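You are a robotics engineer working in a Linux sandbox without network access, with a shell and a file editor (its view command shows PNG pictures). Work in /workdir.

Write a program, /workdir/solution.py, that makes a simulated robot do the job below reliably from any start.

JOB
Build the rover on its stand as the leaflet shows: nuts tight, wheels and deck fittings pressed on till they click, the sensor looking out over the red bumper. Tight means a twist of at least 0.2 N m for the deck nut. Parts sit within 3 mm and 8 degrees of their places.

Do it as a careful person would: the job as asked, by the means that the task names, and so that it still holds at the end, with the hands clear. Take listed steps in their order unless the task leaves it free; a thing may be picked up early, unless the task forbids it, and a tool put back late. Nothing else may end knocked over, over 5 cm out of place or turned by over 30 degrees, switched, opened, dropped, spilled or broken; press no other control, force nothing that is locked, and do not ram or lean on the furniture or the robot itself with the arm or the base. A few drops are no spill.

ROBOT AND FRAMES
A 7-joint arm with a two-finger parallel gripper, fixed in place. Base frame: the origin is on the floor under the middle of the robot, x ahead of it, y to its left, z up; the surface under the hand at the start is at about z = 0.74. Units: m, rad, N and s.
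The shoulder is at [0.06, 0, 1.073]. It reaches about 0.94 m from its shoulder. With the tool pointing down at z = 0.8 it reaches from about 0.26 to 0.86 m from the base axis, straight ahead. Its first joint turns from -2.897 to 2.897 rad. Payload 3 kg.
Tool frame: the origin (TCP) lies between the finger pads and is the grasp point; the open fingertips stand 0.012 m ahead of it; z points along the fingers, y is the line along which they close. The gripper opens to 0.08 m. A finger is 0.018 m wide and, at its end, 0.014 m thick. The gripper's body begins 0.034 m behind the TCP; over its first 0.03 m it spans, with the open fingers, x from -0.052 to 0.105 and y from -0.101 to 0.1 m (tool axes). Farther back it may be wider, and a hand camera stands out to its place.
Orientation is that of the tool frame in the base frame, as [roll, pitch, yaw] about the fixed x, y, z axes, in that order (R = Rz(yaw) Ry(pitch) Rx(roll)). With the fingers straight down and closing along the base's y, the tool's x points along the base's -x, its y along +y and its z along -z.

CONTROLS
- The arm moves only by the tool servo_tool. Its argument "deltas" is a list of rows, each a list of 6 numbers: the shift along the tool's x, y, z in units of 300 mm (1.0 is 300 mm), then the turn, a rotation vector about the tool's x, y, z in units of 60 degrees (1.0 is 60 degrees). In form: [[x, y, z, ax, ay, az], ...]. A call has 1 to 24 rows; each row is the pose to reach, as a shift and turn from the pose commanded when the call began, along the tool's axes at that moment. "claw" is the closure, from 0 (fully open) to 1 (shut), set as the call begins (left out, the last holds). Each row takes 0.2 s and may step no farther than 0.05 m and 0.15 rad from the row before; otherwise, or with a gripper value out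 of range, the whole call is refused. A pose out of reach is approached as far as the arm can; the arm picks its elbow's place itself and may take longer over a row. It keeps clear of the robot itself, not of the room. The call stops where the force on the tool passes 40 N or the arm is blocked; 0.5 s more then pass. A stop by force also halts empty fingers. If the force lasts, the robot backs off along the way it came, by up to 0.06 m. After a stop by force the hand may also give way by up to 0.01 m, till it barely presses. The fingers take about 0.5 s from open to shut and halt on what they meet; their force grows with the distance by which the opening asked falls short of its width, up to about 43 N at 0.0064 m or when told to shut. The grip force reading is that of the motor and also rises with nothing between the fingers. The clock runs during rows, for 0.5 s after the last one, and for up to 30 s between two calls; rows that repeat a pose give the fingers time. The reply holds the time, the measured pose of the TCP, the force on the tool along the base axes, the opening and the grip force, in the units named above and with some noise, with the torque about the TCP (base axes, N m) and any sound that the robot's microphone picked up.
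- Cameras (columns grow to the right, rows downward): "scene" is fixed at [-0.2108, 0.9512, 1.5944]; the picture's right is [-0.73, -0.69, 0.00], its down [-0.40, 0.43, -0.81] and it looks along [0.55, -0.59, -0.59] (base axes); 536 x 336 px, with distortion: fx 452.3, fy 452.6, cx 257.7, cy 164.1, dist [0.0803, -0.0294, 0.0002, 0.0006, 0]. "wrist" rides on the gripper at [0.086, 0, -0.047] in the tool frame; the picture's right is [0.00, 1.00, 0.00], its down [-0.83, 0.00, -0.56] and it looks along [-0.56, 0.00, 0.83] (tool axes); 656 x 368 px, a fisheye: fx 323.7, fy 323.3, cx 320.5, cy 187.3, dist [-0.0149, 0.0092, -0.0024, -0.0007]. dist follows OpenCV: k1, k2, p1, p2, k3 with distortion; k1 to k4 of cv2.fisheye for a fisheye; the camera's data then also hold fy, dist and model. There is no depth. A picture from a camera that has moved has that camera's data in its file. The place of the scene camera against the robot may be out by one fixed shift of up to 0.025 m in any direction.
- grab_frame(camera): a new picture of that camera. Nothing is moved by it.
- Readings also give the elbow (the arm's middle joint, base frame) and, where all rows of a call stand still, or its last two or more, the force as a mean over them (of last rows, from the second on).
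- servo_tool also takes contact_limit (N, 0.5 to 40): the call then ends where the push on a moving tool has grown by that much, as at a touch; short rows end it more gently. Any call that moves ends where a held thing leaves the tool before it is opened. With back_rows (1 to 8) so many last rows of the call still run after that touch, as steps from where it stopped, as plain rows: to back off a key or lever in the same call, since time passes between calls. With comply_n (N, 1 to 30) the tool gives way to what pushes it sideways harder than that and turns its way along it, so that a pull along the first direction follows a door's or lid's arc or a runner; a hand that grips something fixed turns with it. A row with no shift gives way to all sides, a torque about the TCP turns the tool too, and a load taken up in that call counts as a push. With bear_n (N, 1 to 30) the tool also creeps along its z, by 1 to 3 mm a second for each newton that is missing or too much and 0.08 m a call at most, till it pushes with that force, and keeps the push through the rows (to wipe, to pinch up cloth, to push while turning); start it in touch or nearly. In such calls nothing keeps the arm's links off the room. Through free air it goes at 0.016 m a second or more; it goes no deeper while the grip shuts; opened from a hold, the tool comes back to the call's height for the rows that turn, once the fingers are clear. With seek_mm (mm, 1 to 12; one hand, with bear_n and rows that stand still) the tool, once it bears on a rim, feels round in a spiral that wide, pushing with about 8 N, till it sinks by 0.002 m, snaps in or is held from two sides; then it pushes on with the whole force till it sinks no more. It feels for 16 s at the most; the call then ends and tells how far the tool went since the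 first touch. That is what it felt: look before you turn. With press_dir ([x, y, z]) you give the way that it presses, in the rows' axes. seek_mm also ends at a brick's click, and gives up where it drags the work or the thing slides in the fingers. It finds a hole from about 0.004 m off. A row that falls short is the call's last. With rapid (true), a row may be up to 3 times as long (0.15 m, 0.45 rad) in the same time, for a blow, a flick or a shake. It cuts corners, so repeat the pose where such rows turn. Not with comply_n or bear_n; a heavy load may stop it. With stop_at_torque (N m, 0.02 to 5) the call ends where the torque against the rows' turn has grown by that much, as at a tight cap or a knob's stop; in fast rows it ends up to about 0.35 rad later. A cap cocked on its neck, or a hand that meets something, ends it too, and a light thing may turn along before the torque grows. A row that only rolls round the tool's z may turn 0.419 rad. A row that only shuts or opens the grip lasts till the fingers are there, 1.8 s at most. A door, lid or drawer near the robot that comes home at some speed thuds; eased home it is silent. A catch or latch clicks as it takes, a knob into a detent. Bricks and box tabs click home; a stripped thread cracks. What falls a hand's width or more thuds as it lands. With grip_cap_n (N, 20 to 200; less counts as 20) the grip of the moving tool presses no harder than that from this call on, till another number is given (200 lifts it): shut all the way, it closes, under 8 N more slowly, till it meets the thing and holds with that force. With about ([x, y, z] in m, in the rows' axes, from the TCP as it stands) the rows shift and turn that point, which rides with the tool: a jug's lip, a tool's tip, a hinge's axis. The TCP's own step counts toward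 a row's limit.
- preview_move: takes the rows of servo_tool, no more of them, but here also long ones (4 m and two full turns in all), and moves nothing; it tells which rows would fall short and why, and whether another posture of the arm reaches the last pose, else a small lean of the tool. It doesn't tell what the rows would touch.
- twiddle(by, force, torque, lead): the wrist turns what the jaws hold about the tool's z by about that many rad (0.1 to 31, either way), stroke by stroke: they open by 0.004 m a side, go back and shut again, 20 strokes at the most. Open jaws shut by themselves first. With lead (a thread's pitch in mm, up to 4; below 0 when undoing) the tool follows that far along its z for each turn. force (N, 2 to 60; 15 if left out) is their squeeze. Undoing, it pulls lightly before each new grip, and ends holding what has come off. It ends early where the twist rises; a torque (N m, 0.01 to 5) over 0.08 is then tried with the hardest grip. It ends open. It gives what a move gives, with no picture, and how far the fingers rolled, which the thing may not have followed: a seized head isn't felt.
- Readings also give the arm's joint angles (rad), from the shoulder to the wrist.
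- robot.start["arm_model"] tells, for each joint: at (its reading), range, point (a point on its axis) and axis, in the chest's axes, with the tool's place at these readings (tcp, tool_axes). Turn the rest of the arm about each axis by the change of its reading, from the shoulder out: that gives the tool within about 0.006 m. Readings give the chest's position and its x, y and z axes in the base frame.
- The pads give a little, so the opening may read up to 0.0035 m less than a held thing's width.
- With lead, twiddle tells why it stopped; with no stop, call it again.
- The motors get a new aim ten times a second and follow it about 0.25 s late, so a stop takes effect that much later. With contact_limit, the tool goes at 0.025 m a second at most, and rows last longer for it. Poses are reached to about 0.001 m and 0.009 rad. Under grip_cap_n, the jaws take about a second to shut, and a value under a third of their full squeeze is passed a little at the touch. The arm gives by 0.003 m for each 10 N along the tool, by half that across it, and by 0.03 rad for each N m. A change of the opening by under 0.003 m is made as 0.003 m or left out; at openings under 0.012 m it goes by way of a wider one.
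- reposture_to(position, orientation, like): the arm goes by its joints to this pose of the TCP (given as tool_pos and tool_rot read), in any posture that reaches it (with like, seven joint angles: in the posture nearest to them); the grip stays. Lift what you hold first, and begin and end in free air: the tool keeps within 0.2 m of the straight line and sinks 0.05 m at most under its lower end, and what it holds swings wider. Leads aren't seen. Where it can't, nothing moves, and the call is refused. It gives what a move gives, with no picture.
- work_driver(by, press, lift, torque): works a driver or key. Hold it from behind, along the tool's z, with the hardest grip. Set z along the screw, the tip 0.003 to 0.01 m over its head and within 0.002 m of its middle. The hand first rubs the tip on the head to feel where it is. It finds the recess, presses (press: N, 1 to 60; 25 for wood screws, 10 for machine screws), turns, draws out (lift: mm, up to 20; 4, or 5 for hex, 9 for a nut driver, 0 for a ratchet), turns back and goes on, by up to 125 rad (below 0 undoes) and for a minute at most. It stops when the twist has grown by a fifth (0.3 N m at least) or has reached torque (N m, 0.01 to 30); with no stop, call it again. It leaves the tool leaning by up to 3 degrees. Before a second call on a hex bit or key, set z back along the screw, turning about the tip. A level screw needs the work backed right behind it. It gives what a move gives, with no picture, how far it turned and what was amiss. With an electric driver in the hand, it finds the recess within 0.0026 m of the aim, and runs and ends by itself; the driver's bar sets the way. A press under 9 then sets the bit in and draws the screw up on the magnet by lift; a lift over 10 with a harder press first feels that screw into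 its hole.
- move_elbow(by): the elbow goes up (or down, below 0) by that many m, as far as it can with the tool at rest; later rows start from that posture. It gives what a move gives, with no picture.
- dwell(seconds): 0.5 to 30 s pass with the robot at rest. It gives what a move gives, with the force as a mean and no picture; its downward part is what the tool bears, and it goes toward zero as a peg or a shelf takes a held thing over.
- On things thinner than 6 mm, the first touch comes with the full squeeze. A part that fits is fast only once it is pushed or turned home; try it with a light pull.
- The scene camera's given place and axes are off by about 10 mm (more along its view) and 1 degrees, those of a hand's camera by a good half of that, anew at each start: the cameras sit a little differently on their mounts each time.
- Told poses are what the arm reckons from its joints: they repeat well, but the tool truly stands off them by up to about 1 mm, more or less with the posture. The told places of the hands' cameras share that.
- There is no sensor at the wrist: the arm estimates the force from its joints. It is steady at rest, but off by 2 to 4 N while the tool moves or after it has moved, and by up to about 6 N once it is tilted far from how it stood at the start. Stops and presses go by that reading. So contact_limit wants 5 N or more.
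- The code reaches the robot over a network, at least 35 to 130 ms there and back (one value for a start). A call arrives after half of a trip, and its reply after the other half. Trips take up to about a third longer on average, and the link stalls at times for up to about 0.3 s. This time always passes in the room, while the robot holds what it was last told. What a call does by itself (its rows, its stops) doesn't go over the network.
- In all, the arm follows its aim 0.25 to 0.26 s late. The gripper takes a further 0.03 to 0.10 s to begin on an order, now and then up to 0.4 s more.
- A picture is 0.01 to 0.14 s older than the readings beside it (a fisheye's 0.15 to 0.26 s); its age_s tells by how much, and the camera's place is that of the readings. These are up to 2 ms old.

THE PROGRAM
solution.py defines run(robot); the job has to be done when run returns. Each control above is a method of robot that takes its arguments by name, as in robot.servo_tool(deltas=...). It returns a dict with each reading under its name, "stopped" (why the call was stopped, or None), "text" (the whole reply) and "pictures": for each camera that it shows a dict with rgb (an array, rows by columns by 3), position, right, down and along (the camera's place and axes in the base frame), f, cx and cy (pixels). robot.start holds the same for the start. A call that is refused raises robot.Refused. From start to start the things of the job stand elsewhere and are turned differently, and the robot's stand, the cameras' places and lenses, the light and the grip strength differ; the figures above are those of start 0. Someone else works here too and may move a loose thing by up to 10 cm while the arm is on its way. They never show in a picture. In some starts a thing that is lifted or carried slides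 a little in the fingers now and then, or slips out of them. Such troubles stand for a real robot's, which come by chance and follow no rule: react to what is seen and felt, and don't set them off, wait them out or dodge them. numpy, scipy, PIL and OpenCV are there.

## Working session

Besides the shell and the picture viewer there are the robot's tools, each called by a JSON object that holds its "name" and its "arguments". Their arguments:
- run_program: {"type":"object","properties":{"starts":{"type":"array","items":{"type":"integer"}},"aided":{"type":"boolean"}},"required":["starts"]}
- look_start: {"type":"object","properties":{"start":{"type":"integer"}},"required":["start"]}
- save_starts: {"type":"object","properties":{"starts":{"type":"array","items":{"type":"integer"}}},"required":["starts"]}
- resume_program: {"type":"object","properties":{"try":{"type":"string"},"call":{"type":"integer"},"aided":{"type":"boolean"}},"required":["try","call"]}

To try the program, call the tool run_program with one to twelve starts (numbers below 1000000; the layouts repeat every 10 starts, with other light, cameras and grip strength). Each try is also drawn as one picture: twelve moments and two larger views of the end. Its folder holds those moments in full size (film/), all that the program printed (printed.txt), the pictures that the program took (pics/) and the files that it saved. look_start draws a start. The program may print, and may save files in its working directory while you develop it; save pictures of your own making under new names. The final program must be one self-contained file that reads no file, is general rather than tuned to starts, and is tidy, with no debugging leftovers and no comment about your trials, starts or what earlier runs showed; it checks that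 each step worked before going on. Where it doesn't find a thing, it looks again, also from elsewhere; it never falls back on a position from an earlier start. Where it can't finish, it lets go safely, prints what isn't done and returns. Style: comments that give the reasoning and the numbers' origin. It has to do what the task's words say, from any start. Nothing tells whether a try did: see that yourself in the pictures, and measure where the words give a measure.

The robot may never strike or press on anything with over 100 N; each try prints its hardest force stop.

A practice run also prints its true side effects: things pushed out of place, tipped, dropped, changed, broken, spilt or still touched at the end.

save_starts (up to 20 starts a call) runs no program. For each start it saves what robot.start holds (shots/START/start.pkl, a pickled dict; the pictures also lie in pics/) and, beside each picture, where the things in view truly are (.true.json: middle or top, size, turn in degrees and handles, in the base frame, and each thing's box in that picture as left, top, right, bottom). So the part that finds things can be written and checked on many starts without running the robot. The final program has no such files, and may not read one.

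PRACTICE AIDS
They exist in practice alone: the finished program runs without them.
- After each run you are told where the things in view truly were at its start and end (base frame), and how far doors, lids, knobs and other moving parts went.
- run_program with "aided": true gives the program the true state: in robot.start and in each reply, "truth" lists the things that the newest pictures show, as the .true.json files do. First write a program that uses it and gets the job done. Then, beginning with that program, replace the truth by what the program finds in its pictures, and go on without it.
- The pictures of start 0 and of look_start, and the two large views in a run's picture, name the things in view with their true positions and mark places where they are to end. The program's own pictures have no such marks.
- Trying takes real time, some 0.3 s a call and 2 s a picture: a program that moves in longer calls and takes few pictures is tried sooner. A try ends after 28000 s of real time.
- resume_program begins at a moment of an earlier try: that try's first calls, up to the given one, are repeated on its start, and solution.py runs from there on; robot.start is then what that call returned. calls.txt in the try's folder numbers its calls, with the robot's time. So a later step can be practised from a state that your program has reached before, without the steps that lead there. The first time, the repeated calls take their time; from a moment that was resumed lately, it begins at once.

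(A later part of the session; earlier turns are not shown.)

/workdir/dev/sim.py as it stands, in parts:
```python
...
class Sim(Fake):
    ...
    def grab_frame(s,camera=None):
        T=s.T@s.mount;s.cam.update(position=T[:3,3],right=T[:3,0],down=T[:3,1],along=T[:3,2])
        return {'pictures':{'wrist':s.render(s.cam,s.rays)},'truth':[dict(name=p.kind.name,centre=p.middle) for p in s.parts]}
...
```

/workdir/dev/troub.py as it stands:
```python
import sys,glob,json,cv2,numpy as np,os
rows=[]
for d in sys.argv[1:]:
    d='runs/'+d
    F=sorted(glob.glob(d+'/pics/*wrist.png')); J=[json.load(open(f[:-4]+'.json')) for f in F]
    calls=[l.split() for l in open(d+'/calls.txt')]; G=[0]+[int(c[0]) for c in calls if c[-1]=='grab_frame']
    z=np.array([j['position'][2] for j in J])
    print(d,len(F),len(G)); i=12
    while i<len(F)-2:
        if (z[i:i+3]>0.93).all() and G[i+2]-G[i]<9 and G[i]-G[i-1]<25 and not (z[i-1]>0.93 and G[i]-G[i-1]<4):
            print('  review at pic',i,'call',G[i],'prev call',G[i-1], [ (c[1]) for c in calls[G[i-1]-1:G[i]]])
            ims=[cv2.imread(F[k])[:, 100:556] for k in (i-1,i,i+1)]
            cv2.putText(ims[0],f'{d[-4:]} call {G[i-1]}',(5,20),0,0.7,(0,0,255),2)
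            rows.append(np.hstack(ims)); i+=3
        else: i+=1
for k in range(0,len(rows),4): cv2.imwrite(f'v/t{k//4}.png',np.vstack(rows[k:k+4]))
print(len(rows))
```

View /workdir/v/a.png

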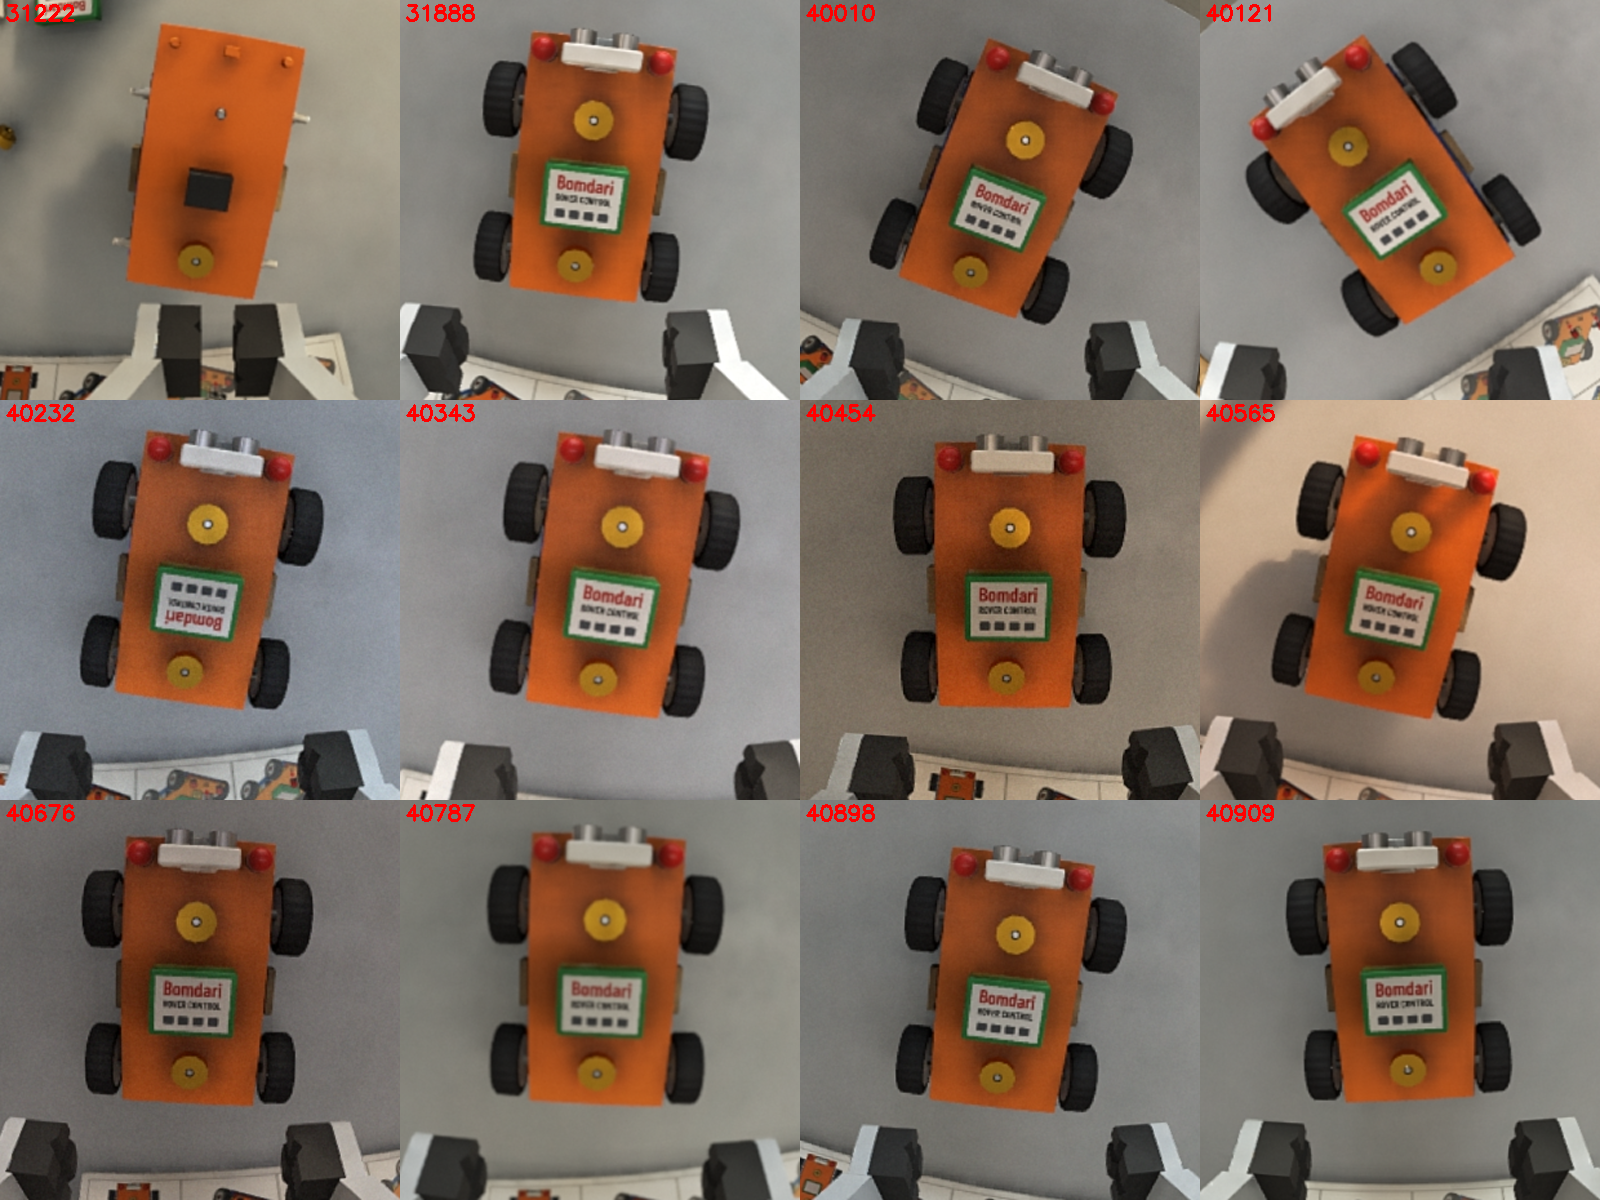

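```bash
cd /workdir; export OMP_NUM_THREADS=1; python3 dev/troub.py 024_start40676 024_start40898; head -5 runs/024_start40676/calls.txt; ls runs/024_start40676/film
```

```text
runs/024_start40676 77 77
  review at pic 14 call 30 prev call 27 ['69.0', '80.6', '81.9', '82.7']
runs/024_start40898 77 77
  review at pic 33 call 123 prev call 121 ['263.0', '268.2', '269.0']
2
1 3.0 s servo_tool
2 3.8 s grab_frame
3 5.9 s servo_tool
4 6.6 s grab_frame
5 8.5 s servo_tool
00_0s.png
01_28s.png
02_81s.png
03_123s.png
04_158s.png
05_200s.png
06_251s.png
07_319s.png
08_399s.png
09_727s.png
10_898s.png
11_1065s.png
```

View /workdir/v/t0.png

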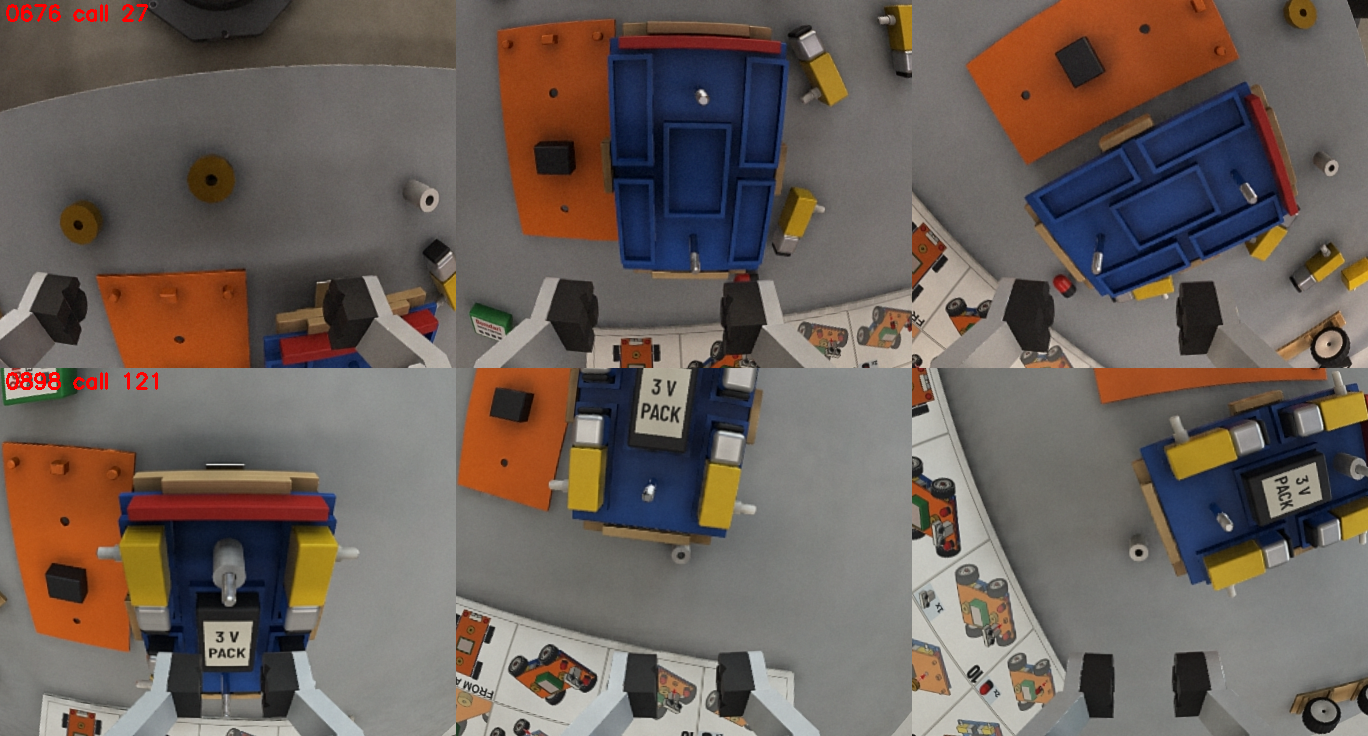

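```bash
cd /workdir; sed -n 1,50p runs/024_start40676/calls.txt | tr '\n' ';'; echo; sed -n 100,150p runs/024_start40898/calls.txt | tr '\n' ';'
```

```text
1 3.0 s servo_tool;2 3.8 s grab_frame;3 5.9 s servo_tool;4 6.6 s grab_frame;5 8.5 s servo_tool;6 9.2 s grab_frame;7 13.0 s servo_tool;8 13.7 s grab_frame;9 15.4 s servo_tool;10 16.1 s grab_frame;11 21.8 s servo_tool;12 22.6 s grab_frame;13 24.8 s servo_tool;14 25.5 s grab_frame;15 27.9 s servo_tool;16 28.6 s grab_frame;17 31.0 s servo_tool;18 31.7 s grab_frame;19 33.9 s servo_tool;20 34.6 s grab_frame;21 59.1 s servo_tool;22 59.9 s grab_frame;23 65.1 s servo_tool;24 66.0 s servo_tool;25 66.8 s grab_frame;26 68.2 s servo_tool;27 69.0 s grab_frame;28 80.6 s servo_tool;29 81.9 s servo_tool;30 82.7 s grab_frame;31 85.2 s servo_tool;32 85.9 s grab_frame;33 90.2 s servo_tool;34 90.9 s grab_frame;35 102.1 s servo_tool;36 105.5 s servo_tool;37 106.2 s grab_frame;38 109.5 s servo_tool;39 110.4 s servo_tool;40 112.0 s servo_tool;41 116.5 s servo_tool;42 118.1 s servo_tool;43 120.0 s servo_tool;44 120.8 s servo_tool;45 121.7 s servo_tool;46 123.0 s servo_tool;47 127.1 s servo_tool;48 127.8 s grab_frame;49 131.1 s servo_tool;50 132.8 s servo_tool;
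100 222.7 s servo_tool;101 223.7 s servo_tool;102 225.3 s servo_tool;103 229.3 s servo_tool;104 230.2 s grab_frame;105 231.3 s servo_tool;106 233.7 s servo_tool;107 235.0 s servo_tool;108 236.4 s servo_tool;109 237.2 s grab_frame;110 241.3 s servo_tool;111 242.1 s grab_frame;112 245.7 s servo_tool;113 246.7 s servo_tool;114 248.3 s servo_tool;115 252.8 s servo_tool;116 253.6 s grab_frame;117 254.7 s servo_tool;118 259.4 s servo_tool;119 260.7 s servo_tool;120 262.1 s servo_tool;121 263.0 s grab_frame;122 268.2 s servo_tool;123 269.0 s grab_frame;124 271.7 s servo_tool;125 272.5 s grab_frame;126 276.7 s servo_tool;127 277.5 s grab_frame;128 286.6 s servo_tool;129 290.4 s servo_tool;130 291.2 s grab_frame;131 293.2 s servo_tool;132 294.2 s servo_tool;133 295.8 s servo_tool;134 301.9 s servo_tool;135 303.6 s servo_tool;136 305.5 s servo_tool;137 306.4 s servo_tool;138 307.4 s servo_tool;139 308.8 s servo_tool;140 312.9 s servo_tool;141 313.8 s grab_frame;142 317.1 s servo_tool;143 318.1 s servo_tool;144 319.8 s servo_tool;145 323.8 s servo_tool;146 324.6 s grab_frame;147 325.7 s servo_tool;148 330.6 s servo_tool;149 331.9 s servo_tool;150 333.3 s servo_tool;
```

View /workdir/runs/024_start40676/film.png

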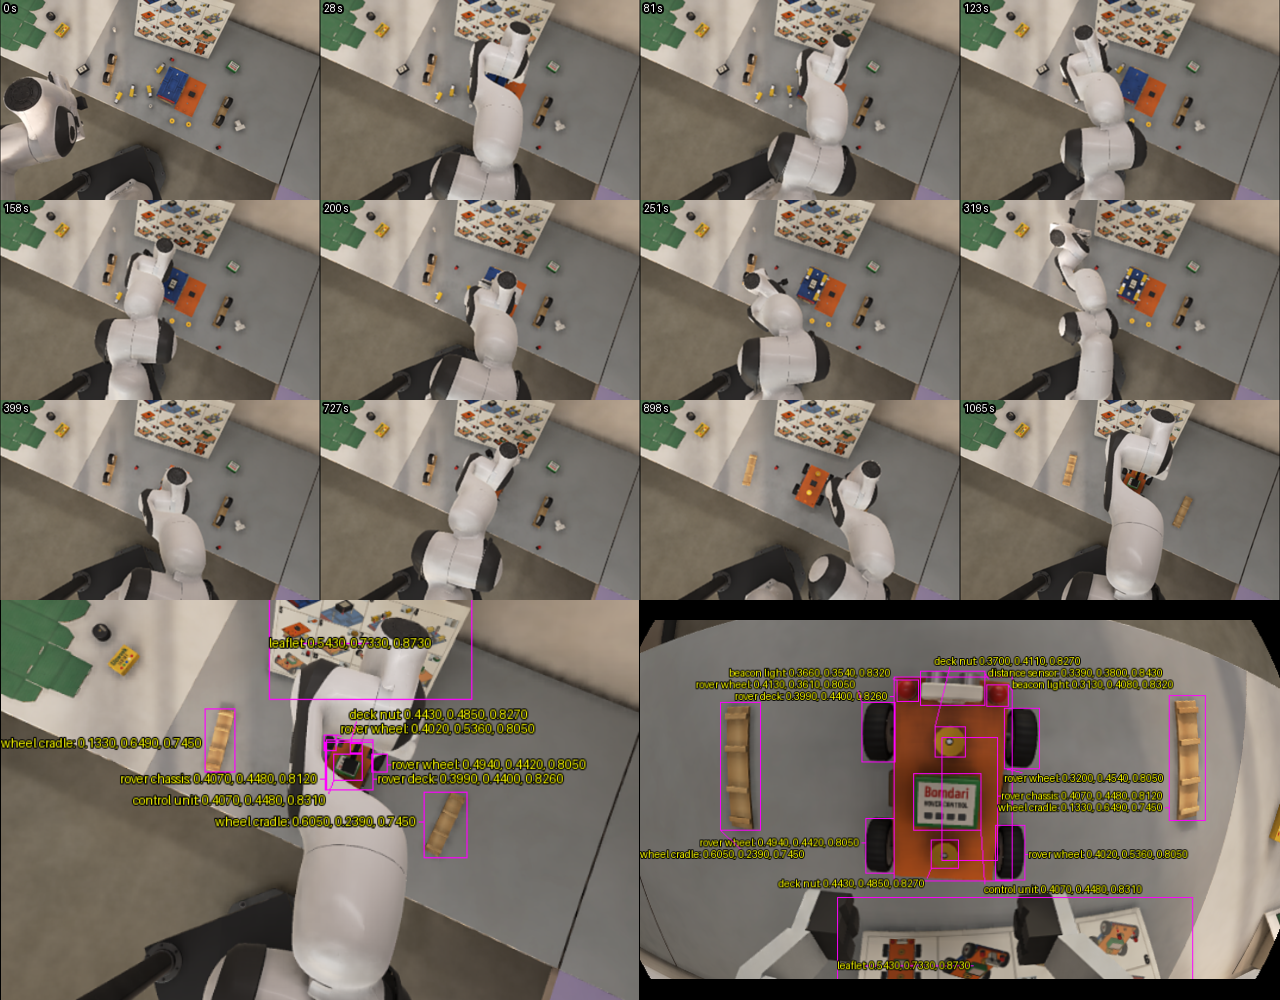

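View /workdir/runs/024_start40898/film.png

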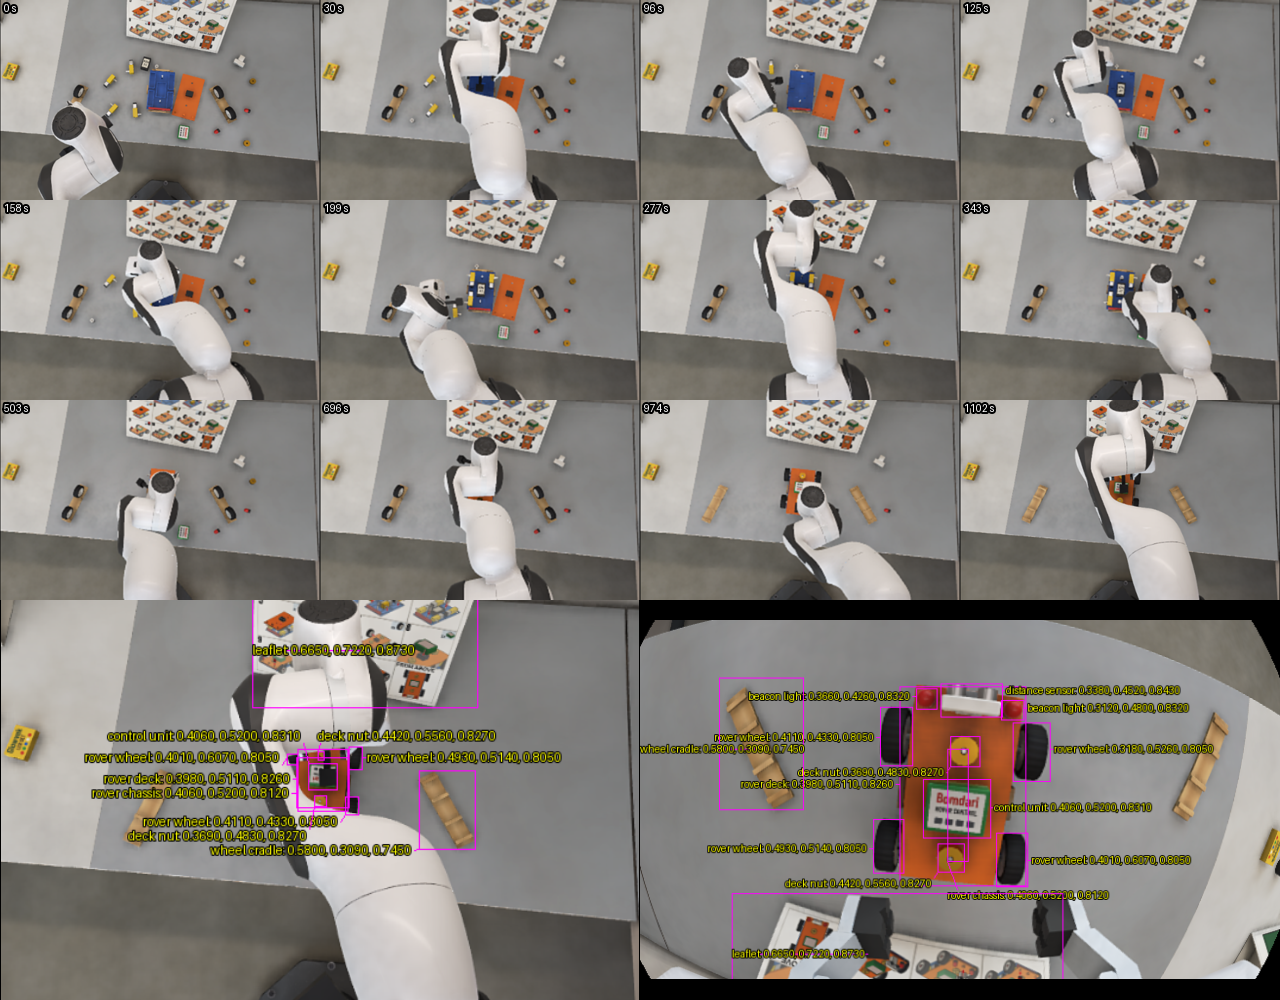

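```bash
cd /workdir; cmp solution.py v/final_024.py && cat > solution.py <<'E'
def run(robot):
    print(robot.start["text"])
    robot.grab_frame(camera="wrist")
    robot.grab_frame(camera="scene")
E
```

```text
(no output)
```

{"name": "resume_program", "arguments": {"try": "024_start40676", "call": 28}}

```text
start 40676: the program ran to its end; ended at 81 s after 2 calls; force stops 1, the hardest at 40 N; side effects: rover chassis is still touched; picture: runs/025_start40676/film.png
truly, at the start (base frame, m): power pack middle [0.002, 0.695, 0.749], turned 105.0 degrees; drive motor middle [0.385, 0.57, 0.751], turned 34.0 degrees; drive motor middle [0.121, 0.495, 0.751], turned -136.0 degrees; drive motor middle [0.214, 0.497, 0.751], turned 61.0 degrees; drive motor middle [0.298, 0.464, 0.751], turned -100.0 degrees; rover deck middle [0.482, 0.368, 0.75], turned -46.0 degrees; spacer middle [0.268, 0.391, 0.751], turned -168.0 degrees; spacer middle [0.227, 0.85, 0.751], turned 121.0 degrees; rover wheel middle [0.106, 0.607, 0.773], turned 57.0 degrees; rover wheel middle [0.567, 0.204, 0.773], turned 42.0 degrees; rover wheel middle [0.16, 0.691, 0.773], turned 57.0 degrees; rover wheel middle [0.641, 0.271, 0.773], turned 42.0 degrees; deck nut middle [0.344, 0.283, 0.747], turned 127.0 degrees; beacon light middle [0.463, 0.588, 0.748], turned -44.0 degrees; deck nut middle [0.416, 0.238, 0.747], turned -170.0 degrees; beacon light middle [0.514, 0.083, 0.748], turned 3.0 degrees
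truly, at the end (base frame, m): power pack middle [0.002, 0.695, 0.749], turned 105.0 degrees; drive motor middle [0.385, 0.57, 0.751], turned 34.0 degrees; drive motor middle [0.121, 0.495, 0.751], turned -136.0 degrees; drive motor middle [0.214, 0.497, 0.751], turned 61.0 degrees; drive motor middle [0.298, 0.464, 0.751], turned -100.0 degrees; rover deck middle [0.482, 0.368, 0.75], turned -46.0 degrees; spacer middle [0.268, 0.391, 0.751], turned -168.0 degrees; spacer middle [0.227, 0.85, 0.751], turned 121.0 degrees; rover wheel middle [0.106, 0.607, 0.773], turned 57.0 degrees; rover wheel middle [0.567, 0.204, 0.773], turned 42.0 degrees; rover wheel middle [0.16, 0.691, 0.773], turned 57.0 degrees; rover wheel middle [0.641, 0.271, 0.773], turned 42.0 degrees; deck nut middle [0.344, 0.283, 0.747], turned 127.0 degrees; beacon light middle [0.463, 0.588, 0.748], turned -44.0 degrees; deck nut middle [0.416, 0.238, 0.747], turned -170.0 degrees; beacon light middle [0.514, 0.083, 0.748], turned 3.0 degrees
clock: 80.6
tool_pos: [0.4488, 0.4647, 0.8353]
tool_rot: [3.116, -0.267, -2.402]
force: [-0.2, -4.1, 1.3]
wrist_torque: [0.11, -0.07, 0.17]
grip_width: 0.0397
grasp_force: 0.0
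joint angles: [0.709, 0.632, 0.169, 1.765, -0.051, 1.016, 0.154]
elbow: [0.2421, 0.1752, 1.28]
joints allow a turn about the tool's z of: [2.443, -4.363]
chest position: [-0.0001, -0.0003, 1.073]
chest axes: [[1.0, 0.0, 0.0001], [0.0, 1.0, 0.0001], [-0.0001, -0.0001, 1.0]]
stops so far: 1, the hardest at 40 N
stopped in row 7: the force on the tool passed its limit at 40 N (the readings are from after the stop); the commanded pose is now the measured one
```

```bash
cd /workdir; cp v/final_024.py solution.py; ls runs/025_start40676/pics; python3 - <<'E'
import cv2,glob,numpy as np
F=sorted(glob.glob('runs/025_start40676/pics/*.png'))
ims=[cv2.resize(cv2.imread(f),(804,452)) for f in F[-2:]]
cv2.imwrite('v/a.png',np.hstack(ims))
E
```

```text
038_wrist.json
038_wrist.png
039_scene.json
039_scene.png
```

View /workdir/v/a.png

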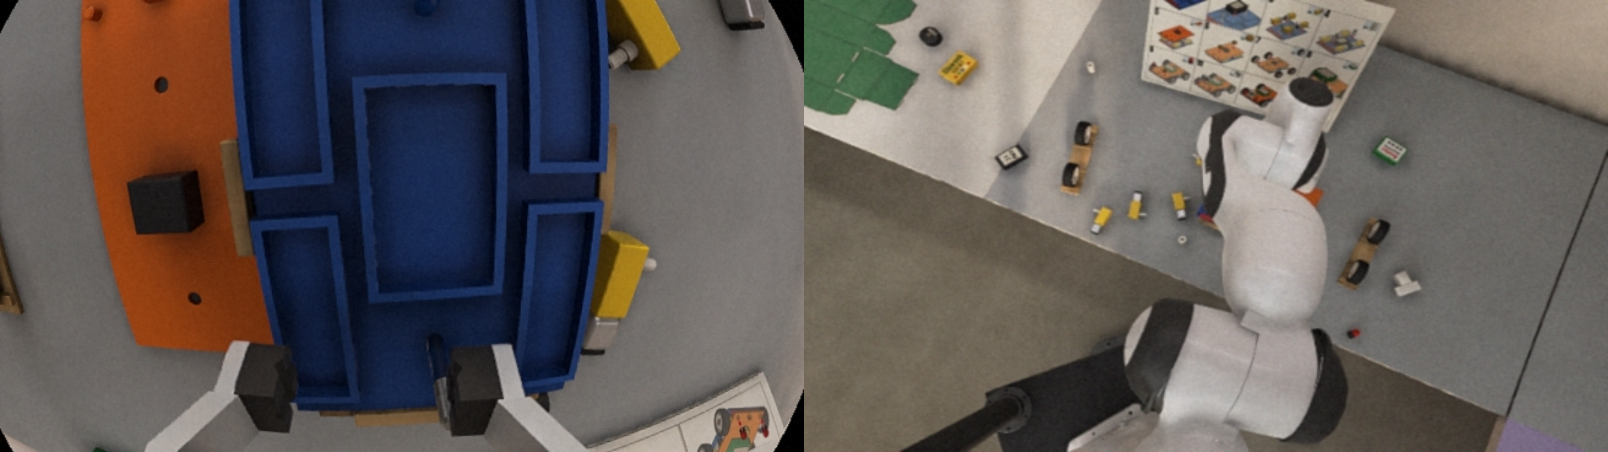

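```bash
cd /workdir; python3 - <<'E'
L=[l.split() for l in open('runs/024_start40898/calls.txt')]
t=0;out=[]
for n,s,_,tool in [l[:4] for l in L]:
    s=float(s)
    if tool=='grab_frame': out.append(f'\n[{n} @{s:.0f}]')
    else: out.append(f'{s-t:.1f}'+('' if tool=='servo_tool' else tool[0].upper()))
    t=s
print(' '.join(out))
E
```

```text
3.2 
[2 @4] 2.5 
[4 @7] 2.0 
[6 @10] 3.5 
[8 @14] 1.8 
[10 @17] 6.0 
[12 @24] 2.4 
[14 @27] 2.5 
[16 @30] 2.5 
[18 @34] 2.2 
[20 @37] 26.8 
[22 @64] 2.5 
[24 @68] 11.0 
[26 @80] 3.6 1.5 1.7 3.1 1.6 1.9 0.8 1.0 1.4 4.2 
[37 @101] 3.5 1.0 1.6 3.5 
[42 @112] 1.1 2.5 1.0 1.5 
[47 @118] 2.0 
[49 @121] 3.4 1.1 1.6 3.9 
[54 @132] 1.1 2.2 1.0 1.4 
[59 @139] 4.9 1.0 
[62 @146] 3.6 1.0 1.6 4.0 
[67 @156] 1.2 2.0 1.3 7.4 1.0 1.4 
[74 @172] 2.4 
[76 @175] 3.3 1.0 1.6 5.8 
[81 @188] 1.1 2.5 1.0 1.5 
[86 @194] 3.7 
[88 @199] 3.6 1.5 1.6 2.0 1.7 1.9 0.8 1.0 1.4 3.8 
[99 @219] 3.6 1.0 1.6 4.0 
[104 @230] 1.1 2.4 1.3 1.4 
[109 @237] 4.1 
[111 @242] 3.6 1.0 1.6 4.5 
[116 @254] 1.1 4.7 1.3 1.4 
[121 @263] 5.2 
[123 @269] 2.7 
[125 @272] 4.2 
[127 @278] 9.1 3.8 
[130 @291] 2.0 1.0 1.6 6.1 1.7 1.9 0.9 1.0 1.4 4.1 
[141 @314] 3.3 1.0 1.7 4.0 
[146 @325] 1.1 4.9 1.3 1.4 
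[151 @334] 3.4 
[153 @338] 3.5 1.1 1.6 5.3 
[158 @351] 1.1 3.3 1.4 1.4 
[163 @359] 3.8 
[165 @364] 3.5 1.1 1.6 5.1 1.2 
[171 @377] 1.1 2.5 1.1 0.8 62.0T 59.1T 36.8T 1.6 1.1 1.0 1.1 1.0 1.3 1.4 
[186 @550] 2.7 
[188 @553] 3.6 
[190 @558] 3.3 1.1 1.6 5.5 1.1 
[196 @571] 1.0 2.7 1.0 0.9 60.6T 59.1T 48.0T 1.7 1.0 1.5 1.1 1.0 1.0 1.5 
[211 @754] 1.8 
[213 @756] 3.3 
[215 @760] 3.4 1.5 1.8 3.8 
[220 @772] 1.0 2.7 0.8 1.5 1.4 3.2 
[227 @783] 4.7 
[229 @789] 3.4 1.5 1.6 2.5 
[234 @798] 1.1 2.7 0.8 1.4 1.5 3.2 
[241 @810] 3.5 
[243 @814] 4.1 1.6 1.6 2.9 
[248 @825] 1.1 2.3 3.1 1.1 1.4 3.6 
[255 @839] 3.2 
[257 @843] 3.6 1.9 1.6 4.5 
[262 @855] 1.1 3.0 1.3 1.4 3.2 
[268 @866] 3.4 
[270 @870] 3.5 1.1 1.6 5.4 
[275 @883] 1.1 2.9 2.0 2.6 1.3 1.4 6.5 
[283 @901] 3.6 1.0 1.6 4.4 1.6 1.9 0.8 0.9 1.4 6.3 1.6 
[295 @927] 3.6 1.0 1.7 5.2 3.2 1.7 2.0 0.8 1.0 1.5 5.2 
[307 @955] 3.5 1.0 1.6 3.3 
[312 @965] 1.1 2.3 4.1 1.0 1.5 5.6 
[319 @982] 3.4 1.0 1.6 3.6 1.7 1.8 0.8 0.9 1.4 4.5 
[330 @1003] 3.6 1.0 1.7 5.3 1.7 1.9 0.9 1.0 1.4 4.7 
[341 @1027] 3.5 1.0 1.7 4.8 
[346 @1039] 1.1 2.1 8.3 1.3 1.4 3.9 
[353 @1058] 3.8 1.5 1.6 4.2 1.7 2.0 0.8 1.2 1.5 3.2 
[364 @1080] 3.5 1.6 1.6 3.5 
[369 @1092] 1.1 2.1 2.8 1.1 1.4 1.5 
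[376 @1102]
```

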